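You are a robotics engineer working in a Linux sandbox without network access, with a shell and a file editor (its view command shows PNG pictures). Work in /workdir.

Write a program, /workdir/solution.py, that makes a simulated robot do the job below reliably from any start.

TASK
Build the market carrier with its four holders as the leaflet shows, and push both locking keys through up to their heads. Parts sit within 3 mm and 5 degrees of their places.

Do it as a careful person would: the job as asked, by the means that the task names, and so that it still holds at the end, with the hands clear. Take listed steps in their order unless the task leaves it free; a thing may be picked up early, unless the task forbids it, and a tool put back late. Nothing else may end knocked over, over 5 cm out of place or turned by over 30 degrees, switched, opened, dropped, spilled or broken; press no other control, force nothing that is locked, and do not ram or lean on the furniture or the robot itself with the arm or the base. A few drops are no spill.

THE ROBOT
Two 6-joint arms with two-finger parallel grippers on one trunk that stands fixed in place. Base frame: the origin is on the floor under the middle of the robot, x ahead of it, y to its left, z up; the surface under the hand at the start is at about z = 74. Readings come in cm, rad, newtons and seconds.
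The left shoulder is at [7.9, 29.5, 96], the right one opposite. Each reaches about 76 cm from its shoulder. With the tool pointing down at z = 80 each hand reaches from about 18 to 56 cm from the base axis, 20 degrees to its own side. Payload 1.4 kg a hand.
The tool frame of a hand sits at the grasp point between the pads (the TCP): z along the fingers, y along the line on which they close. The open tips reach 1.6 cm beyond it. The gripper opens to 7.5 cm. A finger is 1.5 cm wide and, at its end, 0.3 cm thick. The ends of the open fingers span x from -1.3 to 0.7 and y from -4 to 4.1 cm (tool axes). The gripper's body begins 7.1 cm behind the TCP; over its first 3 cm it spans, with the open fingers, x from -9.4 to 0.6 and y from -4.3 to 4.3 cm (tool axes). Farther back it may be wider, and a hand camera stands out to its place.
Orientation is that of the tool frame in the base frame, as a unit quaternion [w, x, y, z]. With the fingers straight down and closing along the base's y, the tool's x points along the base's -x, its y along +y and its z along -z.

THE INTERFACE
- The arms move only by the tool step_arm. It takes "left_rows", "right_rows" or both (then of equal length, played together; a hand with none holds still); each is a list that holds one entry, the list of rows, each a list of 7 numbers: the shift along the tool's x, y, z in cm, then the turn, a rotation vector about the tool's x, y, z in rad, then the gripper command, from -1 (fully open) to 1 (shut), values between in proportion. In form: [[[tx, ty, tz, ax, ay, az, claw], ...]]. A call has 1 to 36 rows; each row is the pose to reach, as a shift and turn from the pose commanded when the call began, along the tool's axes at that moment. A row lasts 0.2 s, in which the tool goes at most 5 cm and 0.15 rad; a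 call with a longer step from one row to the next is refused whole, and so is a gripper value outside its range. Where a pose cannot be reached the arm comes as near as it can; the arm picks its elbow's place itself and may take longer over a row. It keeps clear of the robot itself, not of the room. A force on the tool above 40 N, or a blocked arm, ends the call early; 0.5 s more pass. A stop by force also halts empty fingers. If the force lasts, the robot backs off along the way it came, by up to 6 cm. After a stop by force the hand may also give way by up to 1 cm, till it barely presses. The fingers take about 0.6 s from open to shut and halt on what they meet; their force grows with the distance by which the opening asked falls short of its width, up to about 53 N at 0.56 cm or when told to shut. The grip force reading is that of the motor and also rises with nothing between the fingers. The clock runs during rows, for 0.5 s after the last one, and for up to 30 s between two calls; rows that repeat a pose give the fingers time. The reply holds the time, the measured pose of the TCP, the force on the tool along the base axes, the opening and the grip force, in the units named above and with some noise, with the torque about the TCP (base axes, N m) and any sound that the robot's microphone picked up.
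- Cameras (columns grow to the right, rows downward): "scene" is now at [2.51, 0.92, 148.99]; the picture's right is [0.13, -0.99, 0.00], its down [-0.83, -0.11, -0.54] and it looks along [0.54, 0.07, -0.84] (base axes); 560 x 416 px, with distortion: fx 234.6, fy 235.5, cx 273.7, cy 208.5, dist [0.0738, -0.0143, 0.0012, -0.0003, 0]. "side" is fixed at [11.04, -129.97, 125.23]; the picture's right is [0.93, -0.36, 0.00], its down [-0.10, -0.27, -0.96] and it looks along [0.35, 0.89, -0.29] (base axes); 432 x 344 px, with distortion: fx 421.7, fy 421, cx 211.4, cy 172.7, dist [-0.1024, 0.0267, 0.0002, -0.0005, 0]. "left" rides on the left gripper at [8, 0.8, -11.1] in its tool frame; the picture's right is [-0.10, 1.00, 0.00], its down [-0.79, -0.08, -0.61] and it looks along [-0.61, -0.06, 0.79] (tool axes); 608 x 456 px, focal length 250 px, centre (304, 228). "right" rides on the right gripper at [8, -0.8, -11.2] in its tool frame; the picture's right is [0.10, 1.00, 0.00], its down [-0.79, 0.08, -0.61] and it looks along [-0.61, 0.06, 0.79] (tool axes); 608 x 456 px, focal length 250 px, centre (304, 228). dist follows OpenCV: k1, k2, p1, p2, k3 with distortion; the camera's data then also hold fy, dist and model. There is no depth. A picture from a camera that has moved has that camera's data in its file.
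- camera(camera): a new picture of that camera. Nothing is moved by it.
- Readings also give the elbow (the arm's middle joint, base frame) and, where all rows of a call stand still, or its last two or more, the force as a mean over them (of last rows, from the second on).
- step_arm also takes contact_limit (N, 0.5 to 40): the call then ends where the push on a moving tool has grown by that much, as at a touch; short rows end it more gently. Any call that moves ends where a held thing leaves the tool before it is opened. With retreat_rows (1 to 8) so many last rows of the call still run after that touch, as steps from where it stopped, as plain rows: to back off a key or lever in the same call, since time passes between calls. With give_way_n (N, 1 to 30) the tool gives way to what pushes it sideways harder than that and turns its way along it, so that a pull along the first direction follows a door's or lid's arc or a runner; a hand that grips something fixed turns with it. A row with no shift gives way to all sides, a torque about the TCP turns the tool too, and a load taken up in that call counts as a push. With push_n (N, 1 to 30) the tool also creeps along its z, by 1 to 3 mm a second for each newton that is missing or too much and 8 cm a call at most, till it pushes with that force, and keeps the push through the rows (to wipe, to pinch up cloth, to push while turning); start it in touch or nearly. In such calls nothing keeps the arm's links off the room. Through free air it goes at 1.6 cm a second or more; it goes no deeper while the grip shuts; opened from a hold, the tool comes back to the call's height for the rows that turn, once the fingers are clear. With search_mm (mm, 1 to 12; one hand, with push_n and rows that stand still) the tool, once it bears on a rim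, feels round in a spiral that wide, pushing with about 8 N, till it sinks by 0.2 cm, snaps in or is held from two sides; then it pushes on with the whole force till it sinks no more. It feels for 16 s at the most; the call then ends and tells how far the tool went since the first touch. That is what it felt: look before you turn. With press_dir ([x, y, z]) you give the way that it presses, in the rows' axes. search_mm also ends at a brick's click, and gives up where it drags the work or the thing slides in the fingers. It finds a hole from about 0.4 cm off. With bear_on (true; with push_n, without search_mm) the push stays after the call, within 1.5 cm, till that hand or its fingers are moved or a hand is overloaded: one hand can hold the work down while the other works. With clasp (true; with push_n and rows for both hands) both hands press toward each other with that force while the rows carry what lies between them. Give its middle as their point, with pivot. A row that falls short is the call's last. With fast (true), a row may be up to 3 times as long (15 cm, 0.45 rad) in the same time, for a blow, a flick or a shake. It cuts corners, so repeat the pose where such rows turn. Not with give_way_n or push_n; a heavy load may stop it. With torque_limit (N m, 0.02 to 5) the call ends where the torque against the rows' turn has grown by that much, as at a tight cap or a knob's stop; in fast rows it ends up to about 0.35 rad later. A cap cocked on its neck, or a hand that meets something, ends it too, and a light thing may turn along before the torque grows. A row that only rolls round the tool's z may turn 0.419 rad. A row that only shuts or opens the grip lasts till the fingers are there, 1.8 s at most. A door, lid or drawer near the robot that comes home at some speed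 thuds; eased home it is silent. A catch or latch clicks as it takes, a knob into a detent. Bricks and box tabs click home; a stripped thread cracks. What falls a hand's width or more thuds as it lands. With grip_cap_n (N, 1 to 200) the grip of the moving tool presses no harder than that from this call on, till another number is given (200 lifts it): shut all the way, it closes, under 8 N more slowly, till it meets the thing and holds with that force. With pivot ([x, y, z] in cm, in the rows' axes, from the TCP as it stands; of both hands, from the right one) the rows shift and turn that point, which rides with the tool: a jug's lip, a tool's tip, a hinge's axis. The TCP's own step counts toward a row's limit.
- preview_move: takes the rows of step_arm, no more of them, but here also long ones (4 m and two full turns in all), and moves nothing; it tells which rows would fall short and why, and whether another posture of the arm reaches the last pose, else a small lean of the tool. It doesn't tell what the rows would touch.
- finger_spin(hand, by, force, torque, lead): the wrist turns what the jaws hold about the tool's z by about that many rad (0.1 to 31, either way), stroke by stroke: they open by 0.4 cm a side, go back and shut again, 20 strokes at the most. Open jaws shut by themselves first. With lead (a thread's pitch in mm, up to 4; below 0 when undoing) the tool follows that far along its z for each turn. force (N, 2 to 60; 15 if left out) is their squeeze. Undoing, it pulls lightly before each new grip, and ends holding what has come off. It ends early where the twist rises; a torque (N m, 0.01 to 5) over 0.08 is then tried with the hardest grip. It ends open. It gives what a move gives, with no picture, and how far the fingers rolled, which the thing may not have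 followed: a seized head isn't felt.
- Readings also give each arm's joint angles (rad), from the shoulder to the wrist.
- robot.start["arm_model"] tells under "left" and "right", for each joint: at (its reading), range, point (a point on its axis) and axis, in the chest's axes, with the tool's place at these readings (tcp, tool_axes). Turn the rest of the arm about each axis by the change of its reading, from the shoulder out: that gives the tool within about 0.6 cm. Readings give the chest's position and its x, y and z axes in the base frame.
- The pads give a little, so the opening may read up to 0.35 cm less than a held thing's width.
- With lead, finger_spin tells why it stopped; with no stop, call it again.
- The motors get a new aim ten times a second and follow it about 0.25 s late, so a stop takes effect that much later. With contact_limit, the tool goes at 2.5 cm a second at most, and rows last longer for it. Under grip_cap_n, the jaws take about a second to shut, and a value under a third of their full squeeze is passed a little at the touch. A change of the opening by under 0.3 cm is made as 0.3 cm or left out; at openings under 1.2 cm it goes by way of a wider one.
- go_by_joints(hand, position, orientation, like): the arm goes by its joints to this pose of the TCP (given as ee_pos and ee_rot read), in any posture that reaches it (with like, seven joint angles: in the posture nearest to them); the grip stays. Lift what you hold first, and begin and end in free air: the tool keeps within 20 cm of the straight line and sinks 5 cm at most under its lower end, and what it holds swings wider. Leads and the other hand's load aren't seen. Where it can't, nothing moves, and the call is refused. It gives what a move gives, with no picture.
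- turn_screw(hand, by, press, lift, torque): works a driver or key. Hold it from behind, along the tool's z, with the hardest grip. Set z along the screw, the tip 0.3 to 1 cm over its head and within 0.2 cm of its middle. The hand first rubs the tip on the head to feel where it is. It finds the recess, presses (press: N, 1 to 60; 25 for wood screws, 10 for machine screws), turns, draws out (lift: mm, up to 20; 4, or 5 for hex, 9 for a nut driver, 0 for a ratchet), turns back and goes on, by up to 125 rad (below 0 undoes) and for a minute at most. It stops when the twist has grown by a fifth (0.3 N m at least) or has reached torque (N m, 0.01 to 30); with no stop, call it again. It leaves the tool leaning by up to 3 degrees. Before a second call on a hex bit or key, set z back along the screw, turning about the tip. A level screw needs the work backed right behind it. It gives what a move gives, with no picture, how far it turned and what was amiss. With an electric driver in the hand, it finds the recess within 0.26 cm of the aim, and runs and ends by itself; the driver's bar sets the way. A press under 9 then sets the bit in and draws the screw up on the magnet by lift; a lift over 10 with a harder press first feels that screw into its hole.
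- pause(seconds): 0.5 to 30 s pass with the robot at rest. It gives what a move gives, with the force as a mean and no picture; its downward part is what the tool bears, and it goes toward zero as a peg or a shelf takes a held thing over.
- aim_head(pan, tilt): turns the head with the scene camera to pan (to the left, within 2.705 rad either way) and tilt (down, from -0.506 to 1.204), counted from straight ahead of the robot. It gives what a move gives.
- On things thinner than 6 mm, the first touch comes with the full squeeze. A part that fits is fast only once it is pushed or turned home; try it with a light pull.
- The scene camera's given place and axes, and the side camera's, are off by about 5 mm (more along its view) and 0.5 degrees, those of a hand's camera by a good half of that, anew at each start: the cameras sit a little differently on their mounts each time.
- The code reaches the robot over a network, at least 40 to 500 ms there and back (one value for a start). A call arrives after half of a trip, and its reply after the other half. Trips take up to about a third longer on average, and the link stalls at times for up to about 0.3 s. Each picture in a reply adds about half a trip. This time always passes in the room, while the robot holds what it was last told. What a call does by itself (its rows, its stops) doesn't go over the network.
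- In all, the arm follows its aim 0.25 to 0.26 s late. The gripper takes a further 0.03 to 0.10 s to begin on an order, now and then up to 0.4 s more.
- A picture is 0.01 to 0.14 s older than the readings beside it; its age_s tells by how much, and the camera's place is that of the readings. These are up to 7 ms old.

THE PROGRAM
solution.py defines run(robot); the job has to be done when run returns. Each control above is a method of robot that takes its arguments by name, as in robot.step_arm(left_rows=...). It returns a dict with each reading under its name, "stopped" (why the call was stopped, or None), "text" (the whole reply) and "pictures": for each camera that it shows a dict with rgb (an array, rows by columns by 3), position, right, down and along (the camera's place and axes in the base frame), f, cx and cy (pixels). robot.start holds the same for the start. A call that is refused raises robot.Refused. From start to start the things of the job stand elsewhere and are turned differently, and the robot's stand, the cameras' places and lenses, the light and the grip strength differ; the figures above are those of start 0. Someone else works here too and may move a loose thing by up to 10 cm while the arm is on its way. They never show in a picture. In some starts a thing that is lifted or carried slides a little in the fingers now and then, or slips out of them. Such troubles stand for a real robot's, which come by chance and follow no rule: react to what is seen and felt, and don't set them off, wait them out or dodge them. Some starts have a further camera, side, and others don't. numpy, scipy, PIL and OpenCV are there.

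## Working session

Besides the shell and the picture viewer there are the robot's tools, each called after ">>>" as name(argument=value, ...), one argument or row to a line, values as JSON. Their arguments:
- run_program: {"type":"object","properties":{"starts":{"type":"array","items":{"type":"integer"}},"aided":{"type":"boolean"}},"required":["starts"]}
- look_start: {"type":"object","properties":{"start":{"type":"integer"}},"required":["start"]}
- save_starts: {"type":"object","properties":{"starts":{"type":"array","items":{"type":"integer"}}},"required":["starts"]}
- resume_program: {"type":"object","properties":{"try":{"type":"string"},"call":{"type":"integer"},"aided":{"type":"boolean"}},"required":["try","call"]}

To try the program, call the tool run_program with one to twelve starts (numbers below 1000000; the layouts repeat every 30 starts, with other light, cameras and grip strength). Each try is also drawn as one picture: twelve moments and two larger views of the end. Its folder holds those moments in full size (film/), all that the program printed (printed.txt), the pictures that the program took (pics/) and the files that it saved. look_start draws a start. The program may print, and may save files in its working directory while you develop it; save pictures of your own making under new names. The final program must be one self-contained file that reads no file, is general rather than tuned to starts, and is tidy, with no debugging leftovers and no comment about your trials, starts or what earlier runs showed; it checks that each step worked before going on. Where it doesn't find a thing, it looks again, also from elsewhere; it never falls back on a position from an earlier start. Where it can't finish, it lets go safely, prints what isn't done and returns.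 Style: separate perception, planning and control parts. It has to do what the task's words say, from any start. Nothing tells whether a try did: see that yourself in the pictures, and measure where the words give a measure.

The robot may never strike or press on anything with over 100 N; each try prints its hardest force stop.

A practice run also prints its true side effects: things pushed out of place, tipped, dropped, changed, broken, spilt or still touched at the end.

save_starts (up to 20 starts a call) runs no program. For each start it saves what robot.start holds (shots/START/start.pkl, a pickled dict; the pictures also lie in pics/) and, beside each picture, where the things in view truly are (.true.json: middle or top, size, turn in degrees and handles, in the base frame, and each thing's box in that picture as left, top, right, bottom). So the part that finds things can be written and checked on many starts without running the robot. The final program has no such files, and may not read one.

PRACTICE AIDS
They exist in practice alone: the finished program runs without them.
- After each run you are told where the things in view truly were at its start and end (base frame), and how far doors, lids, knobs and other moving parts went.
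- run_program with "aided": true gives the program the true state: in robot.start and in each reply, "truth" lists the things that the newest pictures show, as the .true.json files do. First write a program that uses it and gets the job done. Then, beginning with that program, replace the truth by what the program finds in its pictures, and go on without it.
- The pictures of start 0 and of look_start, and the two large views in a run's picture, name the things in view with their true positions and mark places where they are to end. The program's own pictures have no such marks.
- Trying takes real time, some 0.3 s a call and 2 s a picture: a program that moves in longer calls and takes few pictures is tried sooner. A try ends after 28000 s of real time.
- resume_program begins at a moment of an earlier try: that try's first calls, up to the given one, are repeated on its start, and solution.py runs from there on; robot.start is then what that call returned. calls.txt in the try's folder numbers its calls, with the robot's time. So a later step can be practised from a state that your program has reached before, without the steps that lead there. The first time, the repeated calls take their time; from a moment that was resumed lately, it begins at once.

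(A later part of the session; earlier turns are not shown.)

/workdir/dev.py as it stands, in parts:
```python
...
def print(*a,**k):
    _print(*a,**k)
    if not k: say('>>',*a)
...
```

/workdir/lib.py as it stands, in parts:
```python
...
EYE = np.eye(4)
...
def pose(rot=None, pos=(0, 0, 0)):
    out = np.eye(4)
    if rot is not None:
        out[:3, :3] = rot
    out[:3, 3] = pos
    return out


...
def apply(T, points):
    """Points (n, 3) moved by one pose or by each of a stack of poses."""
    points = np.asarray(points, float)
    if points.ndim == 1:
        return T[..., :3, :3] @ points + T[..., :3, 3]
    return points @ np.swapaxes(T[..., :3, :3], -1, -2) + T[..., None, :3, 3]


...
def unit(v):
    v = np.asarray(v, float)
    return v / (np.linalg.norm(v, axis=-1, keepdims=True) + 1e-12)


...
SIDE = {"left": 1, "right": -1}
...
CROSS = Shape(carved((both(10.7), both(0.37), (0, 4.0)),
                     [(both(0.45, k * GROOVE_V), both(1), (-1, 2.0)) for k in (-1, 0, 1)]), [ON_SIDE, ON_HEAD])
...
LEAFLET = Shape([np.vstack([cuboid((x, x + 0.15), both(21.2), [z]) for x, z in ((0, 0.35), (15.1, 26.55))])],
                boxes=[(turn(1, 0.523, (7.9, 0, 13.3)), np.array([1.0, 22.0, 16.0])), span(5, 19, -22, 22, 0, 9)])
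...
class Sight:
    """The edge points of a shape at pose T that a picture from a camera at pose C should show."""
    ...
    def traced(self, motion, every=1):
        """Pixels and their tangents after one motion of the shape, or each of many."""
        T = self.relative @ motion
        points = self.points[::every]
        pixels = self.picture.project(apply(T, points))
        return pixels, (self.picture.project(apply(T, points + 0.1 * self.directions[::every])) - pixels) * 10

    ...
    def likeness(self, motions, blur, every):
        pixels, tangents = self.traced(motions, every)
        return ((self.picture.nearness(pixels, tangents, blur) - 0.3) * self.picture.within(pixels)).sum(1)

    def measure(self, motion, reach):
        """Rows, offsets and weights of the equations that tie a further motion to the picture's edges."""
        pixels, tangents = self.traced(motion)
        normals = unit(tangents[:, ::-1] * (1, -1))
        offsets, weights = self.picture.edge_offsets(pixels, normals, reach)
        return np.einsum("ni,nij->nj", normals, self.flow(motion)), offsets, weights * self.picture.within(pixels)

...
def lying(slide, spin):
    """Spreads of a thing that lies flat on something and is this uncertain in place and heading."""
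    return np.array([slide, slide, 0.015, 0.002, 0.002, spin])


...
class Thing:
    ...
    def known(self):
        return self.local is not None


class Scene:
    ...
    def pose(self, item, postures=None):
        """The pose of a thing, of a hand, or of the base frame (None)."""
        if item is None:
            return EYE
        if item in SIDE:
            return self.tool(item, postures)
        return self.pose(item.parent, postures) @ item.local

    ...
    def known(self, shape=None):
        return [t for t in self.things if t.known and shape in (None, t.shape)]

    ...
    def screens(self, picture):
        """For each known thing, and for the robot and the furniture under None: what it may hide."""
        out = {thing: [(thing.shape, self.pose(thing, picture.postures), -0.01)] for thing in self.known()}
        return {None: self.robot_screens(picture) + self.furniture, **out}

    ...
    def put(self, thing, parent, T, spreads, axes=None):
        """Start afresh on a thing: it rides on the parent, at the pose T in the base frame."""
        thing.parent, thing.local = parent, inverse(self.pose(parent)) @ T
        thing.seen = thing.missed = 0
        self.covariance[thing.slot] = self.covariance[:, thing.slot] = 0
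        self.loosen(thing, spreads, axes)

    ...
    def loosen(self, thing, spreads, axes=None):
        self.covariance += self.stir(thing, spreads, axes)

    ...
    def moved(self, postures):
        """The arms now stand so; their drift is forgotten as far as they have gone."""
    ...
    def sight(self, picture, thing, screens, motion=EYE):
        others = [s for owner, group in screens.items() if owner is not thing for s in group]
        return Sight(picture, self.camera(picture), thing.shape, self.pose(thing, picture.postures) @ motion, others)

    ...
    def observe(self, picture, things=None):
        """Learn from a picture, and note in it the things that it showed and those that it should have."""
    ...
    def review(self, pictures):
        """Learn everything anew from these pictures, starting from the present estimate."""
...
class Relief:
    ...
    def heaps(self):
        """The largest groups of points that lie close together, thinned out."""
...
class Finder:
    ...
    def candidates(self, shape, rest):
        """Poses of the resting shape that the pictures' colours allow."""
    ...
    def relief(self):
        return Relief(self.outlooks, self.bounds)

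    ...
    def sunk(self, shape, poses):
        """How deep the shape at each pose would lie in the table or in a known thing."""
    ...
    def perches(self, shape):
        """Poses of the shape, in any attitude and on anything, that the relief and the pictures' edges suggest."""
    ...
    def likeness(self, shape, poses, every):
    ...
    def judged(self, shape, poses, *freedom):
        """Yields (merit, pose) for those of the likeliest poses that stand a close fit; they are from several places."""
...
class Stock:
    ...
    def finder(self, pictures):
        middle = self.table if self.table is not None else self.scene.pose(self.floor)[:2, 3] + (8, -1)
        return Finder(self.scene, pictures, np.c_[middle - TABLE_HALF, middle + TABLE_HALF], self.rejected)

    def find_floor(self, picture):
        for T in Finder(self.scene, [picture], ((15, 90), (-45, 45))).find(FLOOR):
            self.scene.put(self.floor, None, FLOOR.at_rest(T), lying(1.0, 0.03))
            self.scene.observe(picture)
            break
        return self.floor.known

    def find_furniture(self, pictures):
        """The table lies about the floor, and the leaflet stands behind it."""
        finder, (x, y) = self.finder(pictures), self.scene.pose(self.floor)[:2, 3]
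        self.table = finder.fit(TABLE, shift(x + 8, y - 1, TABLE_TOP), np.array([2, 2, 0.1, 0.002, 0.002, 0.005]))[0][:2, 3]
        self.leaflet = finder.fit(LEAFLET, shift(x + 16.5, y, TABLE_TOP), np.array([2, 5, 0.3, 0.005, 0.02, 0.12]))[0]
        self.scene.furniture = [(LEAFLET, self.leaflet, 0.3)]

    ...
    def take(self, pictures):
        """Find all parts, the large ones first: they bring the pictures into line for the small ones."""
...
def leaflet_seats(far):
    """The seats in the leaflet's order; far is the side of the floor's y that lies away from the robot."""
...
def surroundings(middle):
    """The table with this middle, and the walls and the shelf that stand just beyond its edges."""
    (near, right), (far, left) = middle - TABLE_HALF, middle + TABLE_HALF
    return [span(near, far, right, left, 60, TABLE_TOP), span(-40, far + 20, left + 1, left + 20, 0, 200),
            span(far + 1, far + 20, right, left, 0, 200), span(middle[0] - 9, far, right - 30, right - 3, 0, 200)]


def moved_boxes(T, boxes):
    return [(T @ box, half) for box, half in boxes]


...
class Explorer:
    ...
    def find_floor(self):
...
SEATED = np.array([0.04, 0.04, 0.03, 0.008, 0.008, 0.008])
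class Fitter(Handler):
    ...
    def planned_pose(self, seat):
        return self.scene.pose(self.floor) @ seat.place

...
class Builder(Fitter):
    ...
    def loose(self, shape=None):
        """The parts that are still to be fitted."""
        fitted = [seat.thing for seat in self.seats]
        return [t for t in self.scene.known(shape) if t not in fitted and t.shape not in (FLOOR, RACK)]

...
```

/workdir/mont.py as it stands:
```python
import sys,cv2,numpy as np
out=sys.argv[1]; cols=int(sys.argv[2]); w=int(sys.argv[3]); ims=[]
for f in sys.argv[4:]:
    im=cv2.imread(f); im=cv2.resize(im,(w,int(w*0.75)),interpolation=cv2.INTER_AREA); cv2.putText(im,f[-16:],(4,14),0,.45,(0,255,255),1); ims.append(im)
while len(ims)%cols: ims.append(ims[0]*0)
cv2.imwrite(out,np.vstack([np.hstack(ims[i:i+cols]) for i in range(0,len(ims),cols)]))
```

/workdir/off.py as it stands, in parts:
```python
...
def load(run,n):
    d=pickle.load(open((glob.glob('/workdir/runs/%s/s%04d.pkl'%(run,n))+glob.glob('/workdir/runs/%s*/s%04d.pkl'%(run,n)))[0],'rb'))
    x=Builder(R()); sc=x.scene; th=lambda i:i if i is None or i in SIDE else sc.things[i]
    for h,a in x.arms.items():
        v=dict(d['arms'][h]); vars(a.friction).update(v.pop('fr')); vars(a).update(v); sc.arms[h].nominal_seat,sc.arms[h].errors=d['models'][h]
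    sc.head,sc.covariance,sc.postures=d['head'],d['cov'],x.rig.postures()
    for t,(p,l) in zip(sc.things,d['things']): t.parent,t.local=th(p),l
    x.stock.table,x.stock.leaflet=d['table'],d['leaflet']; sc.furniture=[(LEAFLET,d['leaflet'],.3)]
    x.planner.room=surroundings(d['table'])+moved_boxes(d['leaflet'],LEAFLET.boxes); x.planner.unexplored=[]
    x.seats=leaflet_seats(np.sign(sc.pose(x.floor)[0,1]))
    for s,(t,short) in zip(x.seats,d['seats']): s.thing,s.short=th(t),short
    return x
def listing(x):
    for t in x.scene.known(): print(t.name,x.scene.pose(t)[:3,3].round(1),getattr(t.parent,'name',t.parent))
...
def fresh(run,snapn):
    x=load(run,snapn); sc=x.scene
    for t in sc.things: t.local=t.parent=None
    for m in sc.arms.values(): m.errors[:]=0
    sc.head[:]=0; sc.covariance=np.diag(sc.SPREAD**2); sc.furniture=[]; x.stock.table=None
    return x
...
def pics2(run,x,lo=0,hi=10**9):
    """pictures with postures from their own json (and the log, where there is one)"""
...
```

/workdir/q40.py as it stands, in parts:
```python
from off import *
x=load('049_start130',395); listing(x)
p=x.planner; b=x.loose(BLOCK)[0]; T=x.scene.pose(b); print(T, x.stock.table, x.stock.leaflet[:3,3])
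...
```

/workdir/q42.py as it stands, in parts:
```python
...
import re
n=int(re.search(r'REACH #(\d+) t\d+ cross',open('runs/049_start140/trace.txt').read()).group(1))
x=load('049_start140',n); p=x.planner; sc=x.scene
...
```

```bash
cd /workdir && cat >> off.py <<'E'
def rebuild(run,seated,upto):
    """state of a clean run from its own pictures: survey, then so many seats filled"""
    x=fresh('049_start130',42); sc=x.scene
    ps=pics2(run,x,0,60); k=[i for i,p in enumerate(ps) if p.camera=='scene'][1]; ps=ps[:k]
    sc.moved(ps[0].postures); x.stock.find_floor(ps[0])
    for p in ps[1:]: sc.moved(p.postures); sc.observe(p)
    sc.review(ps); x.stock.find_furniture(ps); x.stock.take(ps)
    x.planner.room=surroundings(x.stock.table)+moved_boxes(x.stock.leaflet,LEAFLET.boxes)
    x.seats=leaflet_seats(np.sign(sc.pose(x.floor)[0,1]))
    for s in x.seats[:seated]:
        t=x.loose(s.shape)[0]; T=x.planned_pose(s); sc.put(t,x.floor,T,SEATED,T); s.thing=t
    for p in pics2(run,x,upto-25,upto): sc.moved(p.postures); sc.observe(p)
    return x
def dump(x,f):
    sc=x.scene; ix=lambda t:t if t is None or t in SIDE else sc.things.index(t)
    pickle.dump(dict(arms={h:dict({k:v for k,v in vars(a).items() if k not in('rig','friction')},fr=vars(a.friction)) for h,a in x.arms.items()},
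        models={h:(m.nominal_seat,m.errors) for h,m in sc.arms.items()},head=sc.head,cov=sc.covariance,things=[(ix(t.parent),t.local) for t in sc.things],
        table=x.stock.table,leaflet=x.stock.leaflet,seats=[(ix(s.thing),s.short) for s in x.seats],n=0),open(f,'wb'))
E
cat > q43.py <<'E'
from off import *
d='runs/051_start172'
ns=[int(l.split()[0]) for l in open(d+'/calls.txt') if l.split()[-1]=='camera']
fs=[f for f in sorted(glob.glob(d+'/pics/*.png'),key=lambda f:int(os.path.basename(f).split('_')[0])) if not os.path.basename(f).startswith('000')]
print([(n,os.path.basename(f)[:5]) for n,f in zip(ns,fs) if n>385])
n=[n for n,f in zip(ns,fs) if '427_' in f][0]
x=rebuild('051_start172',7,n); listing(x); dump(x,d+'/s0001.pkl')
E
time python3 q43.py
```

```text
[(388, '417_r'), (389, '418_l'), (392, '421_s'), (394, '423_r'), (395, '424_s'), (397, '426_r'), (398, '427_s'), (403, '432_r'), (407, '436_s'), (410, '439_r'), (412, '441_r'), (414, '443_r'), (416, '445_r'), (418, '447_r'), (420, '449_r'), (422, '451_r'), (424, '454_r'), (426, '456_s'), (427, '457_s'), (429, '459_r'), (430, '460_s'), (432, '462_r'), (433, '463_s'), (444, '474_s'), (445, '475_s'), (447, '477_r'), (448, '478_s'), (449, '479_s'), (451, '481_r'), (453, '483_r'), (455, '485_r'), (457, '487_r'), (459, '489_r'), (461, '491_r'), (463, '493_r'), (465, '495_r'), (467, '497_s'), (468, '498_s'), (470, '500_r'), (471, '501_s'), (473, '503_r'), (474, '504_s'), (481, '511_s'), (483, '513_r'), (485, '515_r'), (487, '517_r'), (489, '519_r'), (491, '521_r'), (493, '523_r'), (495, '525_r'), (497, '527_r'), (499, '529_r'), (501, '532_r'), (503, '534_r'), (505, '536_r'), (507, '538_r'), (509, '540_r'), (511, '542_r'), (513, '544_r'), (515, '546_s'), (516, '547_s'), (517, '548_s'), (518, '549_s'), (519, '550_s')]
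carrier floor [46.2  0.9 74. ] None
rack [ 47.1 -30.7  74. ] None
cross divider [ 47.2 -30.8  75. ] rack
long divider [55.7  0.8 75. ] carrier floor
long divider [46.2  0.9 75. ] carrier floor
long divider [36.6  0.9 75. ] carrier floor
stall card [ 32.6 -24.   75.4] rack
holder [40.6 24.9 74. ] None
holder [54.8 23.  74. ] None
holder [54.6 36.7 74. ] None
holder [32.1 47.4 74. ] None
upright [ 49.6 -46.7  74. ] None
upright [ 38.9 -43.4  74. ] None
handle bar [30.8  1.2 74. ] None
seat block [51.2 -4.8 74.8] carrier floor
seat block [51.3  6.4 74.8] carrier floor
seat block [41.1 -4.7 74.8] carrier floor
seat block [41.2  6.5 74.8] carrier floor
locking key [26.1 13.  74. ] None
locking key [ 24.9 -13.9  74. ] None
real	0m31.057s
user	0m36.141s
sys	0m0.472s
```

```bash
cd /workdir && cat > q44.py <<'E'
from off import *
def shared(self, others):
    pixels, tangents = self.traced(EYE)
    theirs, along = map(np.vstack, zip(*[s.traced(EYE) for s in others]))
    normals = unit(tangents[:, ::-1] * (1, -1))
    gaps = theirs - pixels[:, None]
    return ((np.linalg.norm(gaps, axis=2) < self.SPACING) & (np.abs((gaps * normals[:, None]).sum(2)) < 1.5) & (np.abs(normals @ unit(along).T) < 0.25)).any(1)
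for lo,hi in ((407,416),(449,457),(481,489)):
    x=load('051_start172',1); sc=x.scene; th=x.loose(CROSS)[0]; th.local=None; th.parent=None
    sc.loosen(x.stock.rack,lying(.3,.01))
    ps=pics2('051_start172',x,lo,hi)
    for p in ps: sc.moved(p.postures); sc.observe(p)
    f=x.stock.finder(ps); shape=CROSS
    poses = np.vstack([f.candidates(shape, rest) for rest in shape.rests])
    poses = poses[np.argsort(-f.likeness(shape, poses, 3))[:1200]]; poses = poses[f.sunk(shape, poses) < 0.6]
    found = list(f.judged(shape, poses, np.array([0.35, 0.35, 0.08, 0.01, 0.01, 0.5 / shape.radius])))
    found += f.judged(shape, f.perches(shape), 0.15 * shape.wobble, True)
    print(lo,[(len(h),h.mean(0).round()) for h in f.relief.heaps()])
    oth=[[sc.sight(o.picture,t,sc.screens(o.picture)) for t in sc.known()] for o in f.outlooks]
    for m,T in found:
        h=c=h0=c0=0
        for o,ot in zip(f.outlooks,oth):
            s=Sight(o.picture,o.pose,shape,T,o.screens)
            if len(s)<6: continue
            _,of,cl=s.measure(EYE,1.5); g=cl*np.exp(-.5*(of/.7)**2); k=~shared(s,ot); h+=g[k].sum(); c+=k.sum(); h0+=g.sum(); c0+=len(s)
        print('  %.0f'%m,apply(T,shape.middle),T[2,:3],'%d/%d own %d/%d'%(h0,c0,h,c))
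E
time python3 q44.py
```

```text
407 [(85, array([ 51., -30.,  79.])), (42, array([68.,  3., 81.])), (33, array([66., -3., 80.])), (32, array([70.,  0., 86.]))]
  14 [ 72.99 -21.77  74.51] [-0.01  1.    0.  ] 55/111 own 55/111
  161 [ 47.22 -30.3   77.69] [-0.07 -0.02  1.  ] 411/495 own 278/344
  111 [ 46.44 -30.17  77.73] [ 0.07 -0.03  1.  ] 364/489 own 260/371
449 [(665, array([ 85., -43.,  79.])), (46, array([ 87., -28.,  99.])), (26, array([ 75., -42.,  89.])), (23, array([ 85., -33.,  80.]))]
481 [(176, array([74.,  8., 91.])), (151, array([66., 12., 77.])), (97, array([ 55., -30.,  79.])), (66, array([63., -8., 75.]))]
real	0m23.185s
user	0m25.996s
sys	0m0.602s
```

```bash
cd /workdir && sed -i 's/^for lo,hi in .*/for seed,(lo,hi) in enumerate([(407,416)]*4+[(449,457)]*2+[(481,489)]*2):/; s/    sc.loosen(x.stock.rack,lying(.3,.01))/    sc.rng=np.random.default_rng(seed+5)/; s/    print(lo,\[/    print(lo,sc.pose(x.stock.rack)[:3,3],[/' q44.py && python3 q44.py; d=runs/051_start172/pics; python3 mont.py v2.jpg 3 500 $d/439_right.png $d/441_right.png $d/443_right.png $d/445_right.png $d/451_right.png $d/454_right.png
```

```text
407 [ 47.19 -30.71  73.98] [(131, array([ 48., -31.,  80.])), (56, array([ 44., -17.,  79.])), (53, array([68.,  1., 81.])), (43, array([ 66., -24.,  75.]))]
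  154 [ 47.14 -30.73  77.69] [-0.07 -0.03  1.  ] 390/479 own 264/330
  36 [ 47.76 -17.61  78.04] [-0.01  0.25  0.97] 279/499 own 131/331
  42 [ 47.06 -30.59  78.54] [ 0.03 -0.04  1.  ] 336/595 own 231/451
407 [ 47.18 -30.71  73.98] [(131, array([ 48., -31.,  80.])), (58, array([ 44., -17.,  79.])), (53, array([68.,  1., 81.])), (43, array([ 66., -24.,  75.]))]
  36 [ 47.1  -30.55  78.41] [ 0.03 -0.02  1.  ] 345/593 own 213/421
407 [ 47.19 -30.71  73.98] [(131, array([ 48., -31.,  80.])), (56, array([ 44., -17.,  79.])), (53, array([68.,  1., 81.])), (44, array([ 66., -24.,  75.]))]
  87 [ 47.32 -30.32  77.61] [0.07 0.18 0.98] 311/449 own 171/286
  30 [ 47.64 -17.61  78.07] [-0.    0.26  0.97] 295/525 own 145/346
407 [ 47.19 -30.71  73.98] [(132, array([ 48., -31.,  80.])), (56, array([ 44., -17.,  79.])), (53, array([68.,  1., 81.])), (42, array([ 66., -24.,  75.]))]
  153 [ 47.16 -30.73  77.69] [-0.07 -0.03  1.  ] 392/482 own 266/335
  26 [ 47.25 -30.29  78.46] [0.07 0.11 0.99] 287/510 own 215/387
449 [ 47.28 -30.25  73.97] [(679, array([ 85., -43.,  79.])), (43, array([ 87., -28.,  99.])), (30, array([ 75., -42.,  89.])), (24, array([ 85., -33.,  80.]))]
449 [ 47.28 -30.25  73.97] [(676, array([ 85., -43.,  79.])), (42, array([ 88., -28.,  99.])), (29, array([ 75., -42.,  89.])), (24, array([ 85., -33.,  80.]))]
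481 [ 47.11 -30.56  73.98] [(127, array([74.,  7., 91.])), (116, array([ 63., -13.,  75.])), (89, array([ 55., -31.,  79.])), (56, array([67., 13., 80.]))]
  38 [ 64.28 -12.55  76.5 ] [ 0.03  0.84 -0.55] 144/230 own 144/230
  67 [ 64.9  -12.91  75.5 ] [ 0.01 -0.84 -0.55] 122/149 own 122/149
  24 [ 62.41 -11.11  76.58] [ 0.01 -0.53  0.85] 169/310 own 169/310
481 [ 47.16 -30.7   73.98] [(276, array([74.,  8., 92.])), (103, array([65.,  8., 75.])), (99, array([ 55., -31.,  79.])), (74, array([63., -9., 75.]))]
  59 [ 64.93 -12.52  75.45] [-0.03 -0.81 -0.58] 70/89 own 70/89
  36 [ 64.5  -12.58  76.04] [-0.09 -0.88 -0.46] 128/205 own 128/205
```

View /workdir/v2.jpg

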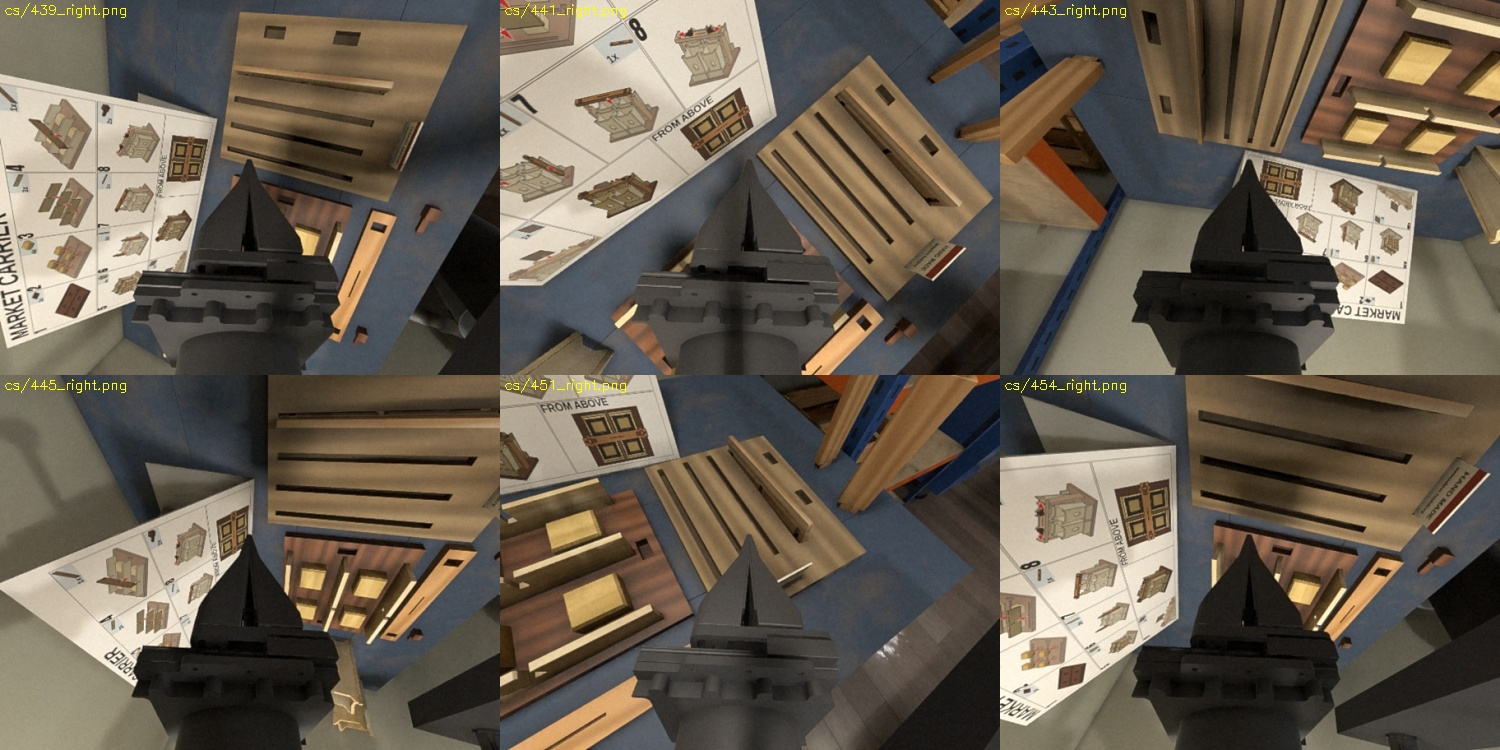

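```bash
cd /workdir && sed -n '174,190p' src/c1_kit.py; cat src/c0_shape.py; sed -n '1,/def mishap/p' src/d1_scene.py
```

```text
# The robot's own bulk.
TRUNK = [span(-16, 16.2, -42.5, 42.5, 79, 85.7), span(0, 12.5, 24, 36, 85, 101),
         span(0, 12.5, -36, -24, 85, 101), span(-5, 4, -4.5, 4.5, 85, 160)]
LIMB_BOXES = [[span(-5, 5, -5, 5, 0, 31.5)], [span(-10.5, -1.5, -4.6, 4.6, -3, 29)],
              [span(-10.5, 4, -4, 4, -3, 11.5)],
              [span(-9.6, 1, -6.5, 6.5, -11, -4), span(-4, 1, -5.3, 5.3, -4, 1.7),
               span(-7.6, -1.2, -3.2, 3.2, -17, -11), span(-1.2, 11.2, -2.2, 2.2, -14.4, -10)]]
TRUNK_SOLID = box_solid(TRUNK[:3])
LIMB_SOLIDS = [box_solid(boxes) for boxes in LIMB_BOXES[:3]]
PALM_SOLID = box_solid([span(-9.6, 0.8, -5.2, 5.2, -11, -6.4), LIMB_BOXES[3][2]])
CAMERA_SOLID = box_solid(LIMB_BOXES[3][3:])
FINGER_SOLIDS = {side: Solid([np.vstack([cuboid((back - 0.1, 0.65), (0, side * thick), [z + 0.2 * (z > 1.2) - 0.6 * (z < -6)])
                                         for z, back, thick in FINGER_OUTLINE[[i, j]]])
                              for i, j in ((0, 3), (3, 5), (5, 7), (7, 8))]) for side in (-1, 1)}
# ======================================================================================
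# The parts' shapes
# ======================================================================================

def both(half, middle=0.0):
    return middle - half, middle + half


def cuboid(x, y, z):
    return np.array(list(itertools.product(x, y, z)), float)


def frustum(low_half, low, high_half, high):
    return np.vstack([cuboid(both(low_half[0]), both(low_half[1]), [low]),
                      cuboid(both(high_half[0]), both(high_half[1]), [high])])


def carved(bounds, holes):
    """Cuboids that together make up a cuboid less the holes; all are given by their bounds."""
    pieces = [np.array(bounds, float)]
    for hole in np.array(holes, float):
        whole, pieces = pieces, []
        for piece in whole:
            if np.any(piece[:, 0] >= hole[:, 1]) or np.any(piece[:, 1] <= hole[:, 0]):
                pieces.append(piece)
                continue
            for axis, end in itertools.product((2, 1, 0), (0, 1)):
                if piece[axis, 0] < hole[axis, end] < piece[axis, 1]:
                    pieces.append(piece.copy())
                    pieces[-1][axis, 1 - end] = piece[axis, end] = hole[axis, end]
    return [cuboid(*piece) for piece in pieces]


def faces(corners):
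    """Planes (normal, offset) of the corners' convex hull, with the normals pointing out."""
    planes = ConvexHull(corners).equations
    same = np.abs(planes[:, None] - planes).max(2) < 1e-4
    return planes[same.argmax(1) == np.arange(len(planes))]


class Solid:
    """A body made of convex pieces, each given by its corners."""

    def __init__(self, pieces):
        self.pieces = pieces
        planes = [faces(corners) for corners in pieces]
        most = max(len(p) for p in planes)
        self.planes = np.array([np.resize(p, (most, 4)) for p in planes], np.float32)
        self.bounds = np.array([(corners.min(0), corners.max(0)) for corners in pieces])
        self.corners = np.vstack(pieces)
        self.low, self.high = self.corners.min(0), self.corners.max(0)
        self.middle = (self.low + self.high) / 2
        self.radius = np.linalg.norm(self.high - self.middle)

    def heights(self, points):
        return np.moveaxis(self.planes[..., :3] @ points.T.astype(np.float32), -1, 0) + self.planes[..., 3]

    def distance(self, points):
        """About how far the points lie outside; negative inside."""
        def nearest(batch):
            beyond = np.maximum(self.bounds[:, 0] - batch[:, None], batch[:, None] - self.bounds[:, 1])
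            from_bounds = np.linalg.norm(np.maximum(beyond, 0), axis=2) + np.minimum(beyond.max(2), 0)
            return np.maximum(self.heights(batch).max(2), from_bounds).min(1)

        return in_batches(nearest, points, 2000)

    def entry(self, eye, points, margin=-0.01):
        """The share of each way from the eye to a point at which it enters the grown body, or inf."""
        rays = points - eye
        along = np.clip(rays @ (self.middle - eye) / (rays * rays).sum(1), 0, 1)
        near = np.linalg.norm(eye + along[:, None] * rays - self.middle, axis=1) < self.radius + 2 * abs(margin)
        out = np.full(len(points), np.inf)
        if near.any():
            first, last = self.heights(eye[None]) - margin, self.heights(points[near]) - margin
            rise = last - first
            crossing = -first / np.where(rise == 0, 1e-9, rise)
            enter = np.maximum(np.where(rise < 0, crossing, 0).max(2), 0)
            leave = np.minimum(np.where(rise >= 0, crossing, 1).min(2), 1)
            out[near] = np.where(enter < leave, enter, np.inf).min(1)
        return out

    def creases(self, step):
        """Points along the body's edges, and the edges' directions there."""
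        points, directions = [], []
        for corners in self.pieces:
            planes = faces(corners)
            on = np.abs(corners @ planes[:, :3].T + planes[:, 3]) < 1e-3
            for i, j in itertools.combinations(range(len(corners)), 2):
                length = np.linalg.norm(corners[j] - corners[i])
                if (on[i] & on[j]).sum() >= 2 and length > 0.25:
                    count = int(length / step) + 1
                    t = 0.5 + (np.arange(count) + 0.5 - count / 2) / count * (length - 0.15) / length
                    points.append(corners[i] + t[:, None] * (corners[j] - corners[i]))
                    directions.append(np.tile((corners[j] - corners[i]) / length, (count, 1)))
        points, directions = np.vstack(points), np.vstack(directions)
        across = unit(np.cross(directions, (0.31, 0.53, 0.79)))
        filled = np.mean([self.distance(points + 0.02 * (np.cos(a) * across + np.sin(a) * np.cross(directions, across))) < 0
                          for a in np.arange(36) * np.pi / 18], 0)
        keep = (np.abs(filled - 0.5) > 0.06) & (filled < 0.92)
        return points[keep], directions[keep]
# ======================================================================================
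# Perception: one estimate of arms, cameras and parts together
# ======================================================================================

def lying(slide, spin):
    """Spreads of a thing that lies flat on something and is this uncertain in place and heading."""
    return np.array([slide, slide, 0.015, 0.002, 0.002, spin])


IN_RACK = np.array([0.1, 0.08, 0.02, 0.03, 0.03, 0.006])
SLIP = np.array([0.04, 0.003, 0.04, 0.002, 0.015, 0.002])


class Thing:
    """A part. It rides on its parent: a hand, another thing, or None for the table.

    Surety is the evidence that it is not the other way up. Missed counts the latest pictures that showed
    the bare table in its place, and doubt grows with each picture that fails to show it.
    """

    def __init__(self, name, shape, slot):
        self.name, self.shape, self.slot = name, shape, slot
        self.parent = self.local = None
        self.seen = self.missed = self.doubt = 0
        self.surety = np.inf

    @property
    def known(self):
        return self.local is not None


class Scene:
    """A Kalman filter over the errors of both arms, the head camera and every part's pose."""

    SLOTS = {"left": slice(0, 36), "right": slice(36, 72), "scene": slice(72, 78)}
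    SPREAD = np.r_[ArmModel.SPREAD, ArmModel.SPREAD, 0.5, 0.5, 0.9, [0.009] * 3, np.zeros(6 * 20)]

    def __init__(self, seats, postures):
        self.arms = {hand: ArmModel(hand, seats[hand]) for hand in SIDE}
        self.head = np.zeros(6)
        self.postures = dict(postures)
        self.things, self.furniture = [], []
        self.rng = np.random.default_rng(1)
        self.covariance = np.diag(self.SPREAD ** 2)

    # ---- where things are, and how that depends on the errors

    def tool(self, hand, postures=None):
        return self.arms[hand].tool(*(postures or self.postures)[hand][:2])

    def pads(self, hand):
        return self.tool(hand) @ shift(*PAD_MIDDLE)

    def pose(self, item, postures=None):
        """The pose of a thing, of a hand, or of the base frame (None)."""
        if item is None:
            return EYE
        if item in SIDE:
            return self.tool(item, postures)
        return self.pose(item.parent, postures) @ item.local

    def sensitivity(self, item, postures=None):
        """The motion, in the base frame, of a thing or hand for each of the errors."""
        out = np.zeros((6, len(self.covariance)))
        if item in SIDE:
            out[:, self.SLOTS[item]] = self.arms[item].sensitivity(*(postures or self.postures)[item][:2])
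        elif item is not None:
            out = self.sensitivity(item.parent, postures)
            out[:, item.slot] = adjoint(self.pose(item, postures))
        return out

    def camera(self, picture):
        if picture.camera in SIDE:
            return self.tool(picture.camera, picture.postures) @ self.arms[picture.camera].seat()
        return picture.given @ from_vector(self.head)

    def camera_sensitivity(self, picture):
        slot, in_hand = self.SLOTS[picture.camera], picture.camera in SIDE
        out = self.sensitivity(picture.camera if in_hand else None, picture.postures)
        out[:, slot][:, ArmModel.SEAT if in_hand else slice(6)] = adjoint(self.camera(picture))
        return out

    def known(self, shape=None):
        return [t for t in self.things if t.known and shape in (None, t.shape)]

    def held(self, hand):
        return next((thing for thing in self.known() if thing.parent == hand), None)

    def robot_screens(self, picture):
        """The robot's own parts that can stand before a camera."""
        out = [(TRUNK_SOLID, EYE, 0.3)]
        for hand, (q, drive, gap) in picture.postures.items():
            *limbs, tool = self.arms[hand].links(q, drive)
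            own = hand == picture.camera
            out += [(solid, T, 0.0) for solid, T in zip(LIMB_SOLIDS, limbs)]
            out += [(FINGER_SOLIDS[side], tool @ shift(y=side * gap / 2), 0.13 if own else 0.3) for side in (-1, 1)]
            out += [(PALM_SOLID, tool, 0.0)] + ([] if own else [(CAMERA_SOLID, tool, 0.0)])
        return out

    def screens(self, picture):
        """For each known thing, and for the robot and the furniture under None: what it may hide."""
        out = {thing: [(thing.shape, self.pose(thing, picture.postures), -0.01)] for thing in self.known()}
        return {None: self.robot_screens(picture) + self.furniture, **out}

    # ---- changes

    def add(self, name, shape):
        first = 78 + 6 * len(self.things)
        self.things.append(Thing(name, shape, slice(first, first + 6)))
        return self.things[-1]

    def put(self, thing, parent, T, spreads, axes=None):
        """Start afresh on a thing: it rides on the parent, at the pose T in the base frame."""
        thing.parent, thing.local = parent, inverse(self.pose(parent)) @ T
        thing.seen = thing.missed = 0
        self.covariance[thing.slot] = self.covariance[:, thing.slot] = 0
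        self.loosen(thing, spreads, axes)

    def stir(self, thing, spreads, axes=None):
        """The covariance of a motion of the thing, about its origin and the base's axes unless others are given."""
        T, rows = self.pose(thing), np.zeros((len(self.covariance), 6))
        rows[thing.slot] = adjoint(inverse(T) @ (shift(*T[:3, 3]) if axes is None else axes)) * spreads
        return rows @ rows.T

    def loosen(self, thing, spreads, axes=None):
        self.covariance += self.stir(thing, spreads, axes)

    def mishap(self, thing, hands):
```

```bash
cd /workdir && sed -n '1,88p;160,170p' src/c1_kit.py; grep -c "MISS" runs/0{47,49,50}_*/trace.txt | tr '\n' ' ' | sed 's#runs/##g; s#/trace.txt##g'; echo; for f in runs/0{47,49,50}_*/trace.txt; do awk -v f=$f '/^REACH/{th=$4" "$5; held=0} /^    at /{held=1} /DONE|RECOVER|lower/{held=0} held&&/ MISS /{print substr(f,6,12),th,$1}' $f; done | tr '\n' ';'
```

```text
def span(x0, x1, y0, y1, z0, z1):
    """A box as (pose, half sizes) from its bounds."""
    low, high = np.array([x0, y0, z0], float), np.array([x1, y1, z1], float)
    return pose(pos=(low + high) / 2), (high - low) / 2


def box_around(corners):
    return span(*np.c_[corners.min(0), corners.max(0)].ravel())


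def box_solid(boxes):
    return Solid([apply(T, cuboid(*map(both, half))) for T, half in boxes])


def spread_out(points, count):
    """Indices of so many of the points, each as far as can be from those before it."""
    distances = np.linalg.norm(points - points.mean(0), axis=1)
    chosen = [distances.argmin()]
    distances = np.full(len(points), np.inf)
    for _ in range(min(count, len(points)) - 1):
        distances = np.minimum(distances, np.linalg.norm(points - points[chosen[-1]], axis=1))
        chosen.append(distances.argmax())
    return np.array(chosen)


def wobble(extent):
    """Spreads of a motion about a body's own axes that moves its ends, this far out, by about 1."""
    return np.r_[1, 1, 1, 1.2 / np.sqrt(extent @ extent - extent ** 2)]


TABLE_TOP = 74.0
HALF_TURN = turn(2, np.pi)
ON_SIDE, ON_HEAD, ON_END = turn(0, np.pi / 2), turn(0, np.pi), turn(1, -np.pi / 2)


class Shape(Solid):
    """A kind of part: its edges to see it by, and its bulk to keep clear of.

    A part stands on z = 0 of its own frame. Falls are the other ways in which it can lie.
    """

    def __init__(self, pieces, falls=(), boxes=None, twins=(EYE, HALF_TURN)):
        super().__init__(pieces)
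        self.twins = twins
        self.boxes = boxes or [box_around(self.corners)]
        self.edges, self.directions = self.creases(min(0.45, self.radius / 14))
        picks = np.random.default_rng(0).uniform(self.low, self.high, (3000, 3))
        depths = self.distance(picks)
        self.weight = 0.006 * np.prod(self.high - self.low) * (depths < 0).mean()
        inner = picks[depths < 0.5 * depths.min()]
        self.inner = inner[spread_out(inner, 30)]
        outline = self.edges[spread_out(self.edges, int(8 * self.radius) + 20)]
        self.spheres = np.c_[outline, np.full(len(outline), 0.15)]
        self.wobble = wobble(self.high - self.middle)
        self.rests = [self.laid(T) for T in (EYE, *falls)]
        self.stable = [T for T in self.rests if self.steadiness(T) > 0.13]
        self.overturn = shift(*self.middle) @ ON_HEAD @ shift(*-self.middle)

    def laid(self, T):
        """The pose T, lifted so that the part touches z = 0."""
        return shift(z=-apply(T, self.corners)[:, 2].min()) @ T

    def steadiness(self, T):
        """The half width of the foot on which the part stands in the pose T, over the height of its middle."""
        corners = apply(T, self.corners)
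        return np.ptp(corners[corners[:, 2] < 0.05, :2], axis=0).min() / 2 / apply(T, self.middle)[2]

    def at_rest(self, T):
        """The pose nearest to T in which the part rests on the table."""
        rest = max((r @ twin for r in self.rests for twin in self.twins), key=lambda r: r[2, :3] @ T[2, :3])
        out = turn(2, heading(T @ inverse(rest)), (0, 0, TABLE_TOP)) @ rest
        out[:2, 3] += (apply(T, self.middle) - apply(out, self.middle))[:2]
        return out

    def is_resting(self, T):
        return np.linalg.norm(apply(T, self.corners) - apply(self.at_rest(T), self.corners), axis=1).max() < 0.4


class Pierced(Shape):
    """A holder's shape, with the windows that a finger can go into; they play no part in seeing it."""

    OUTLINE = (0.2, 6.1), (1.1, 7.6), (1.35, 8.6), (1.0, 9.6), (0.3, 10.3)
    WINDOWS = Solid([np.vstack([cuboid(both(half), both(9), [z]) for half, z in OUTLINE])])

    def distance(self, points):
        return np.maximum(super().distance(points), -self.WINDOWS.distance(points))


CARD = Shape([cuboid(both(3.0), both(0.1), (0, 5.0))], [ON_SIDE], twins=(EYE,))

# Parts that look the same upside down, but for a notch or a slot.
TWO_FACED = LONG, CROSS, BAR

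TABLE_HALF = np.array([35.0, 55.0])
TABLE = Shape([cuboid(*map(both, TABLE_HALF), (-0.3, 0))])
LEAFLET = Shape([np.vstack([cuboid((x, x + 0.15), both(21.2), [z]) for x, z in ((0, 0.35), (15.1, 26.55))])],
                boxes=[(turn(1, 0.523, (7.9, 0, 13.3)), np.array([1.0, 22.0, 16.0])), span(5, 19, -22, 22, 0, 9)])

# What stands in the rack at the start, and where.
047_start127:0 047_start128:0 047_start129:0 047_start130:3 047_start131:0 047_start132:0 047_start133:48 047_start134:3 047_start135:1 047_start136:1 047_start137:11 049_start130:2 049_start131:0 049_start137:6 049_start139:2 049_start140:2 049_start141:0 049_start142:4 049_start143:0 049_start144:1 049_start145:0 049_start146:0 050_start148:1 050_start149:0 050_start150:2 050_start151:0 050_start152:0 050_start153:1 050_start154:0 050_start155:0 050_start156:0 050_start157:0 050_start158:0 050_start159:2 
047_start130 stall card o429l;047_start130 stall card o431l;047_start137 seat block o53r;047_start137 holder [63.4 o276r;047_start137 stall card o460r;047_start137 stall card o461r;049_start137 holder [63.4 o252r;049_start137 holder [63.4 o254r;049_start137 holder [63.4 o258r;049_start137 stall card o437r;049_start139 handle bar o326r;049_start139 handle bar o327r;049_start144 stall card o384l;050_start159 stall card o389r;050_start159 stall card o391r;
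```

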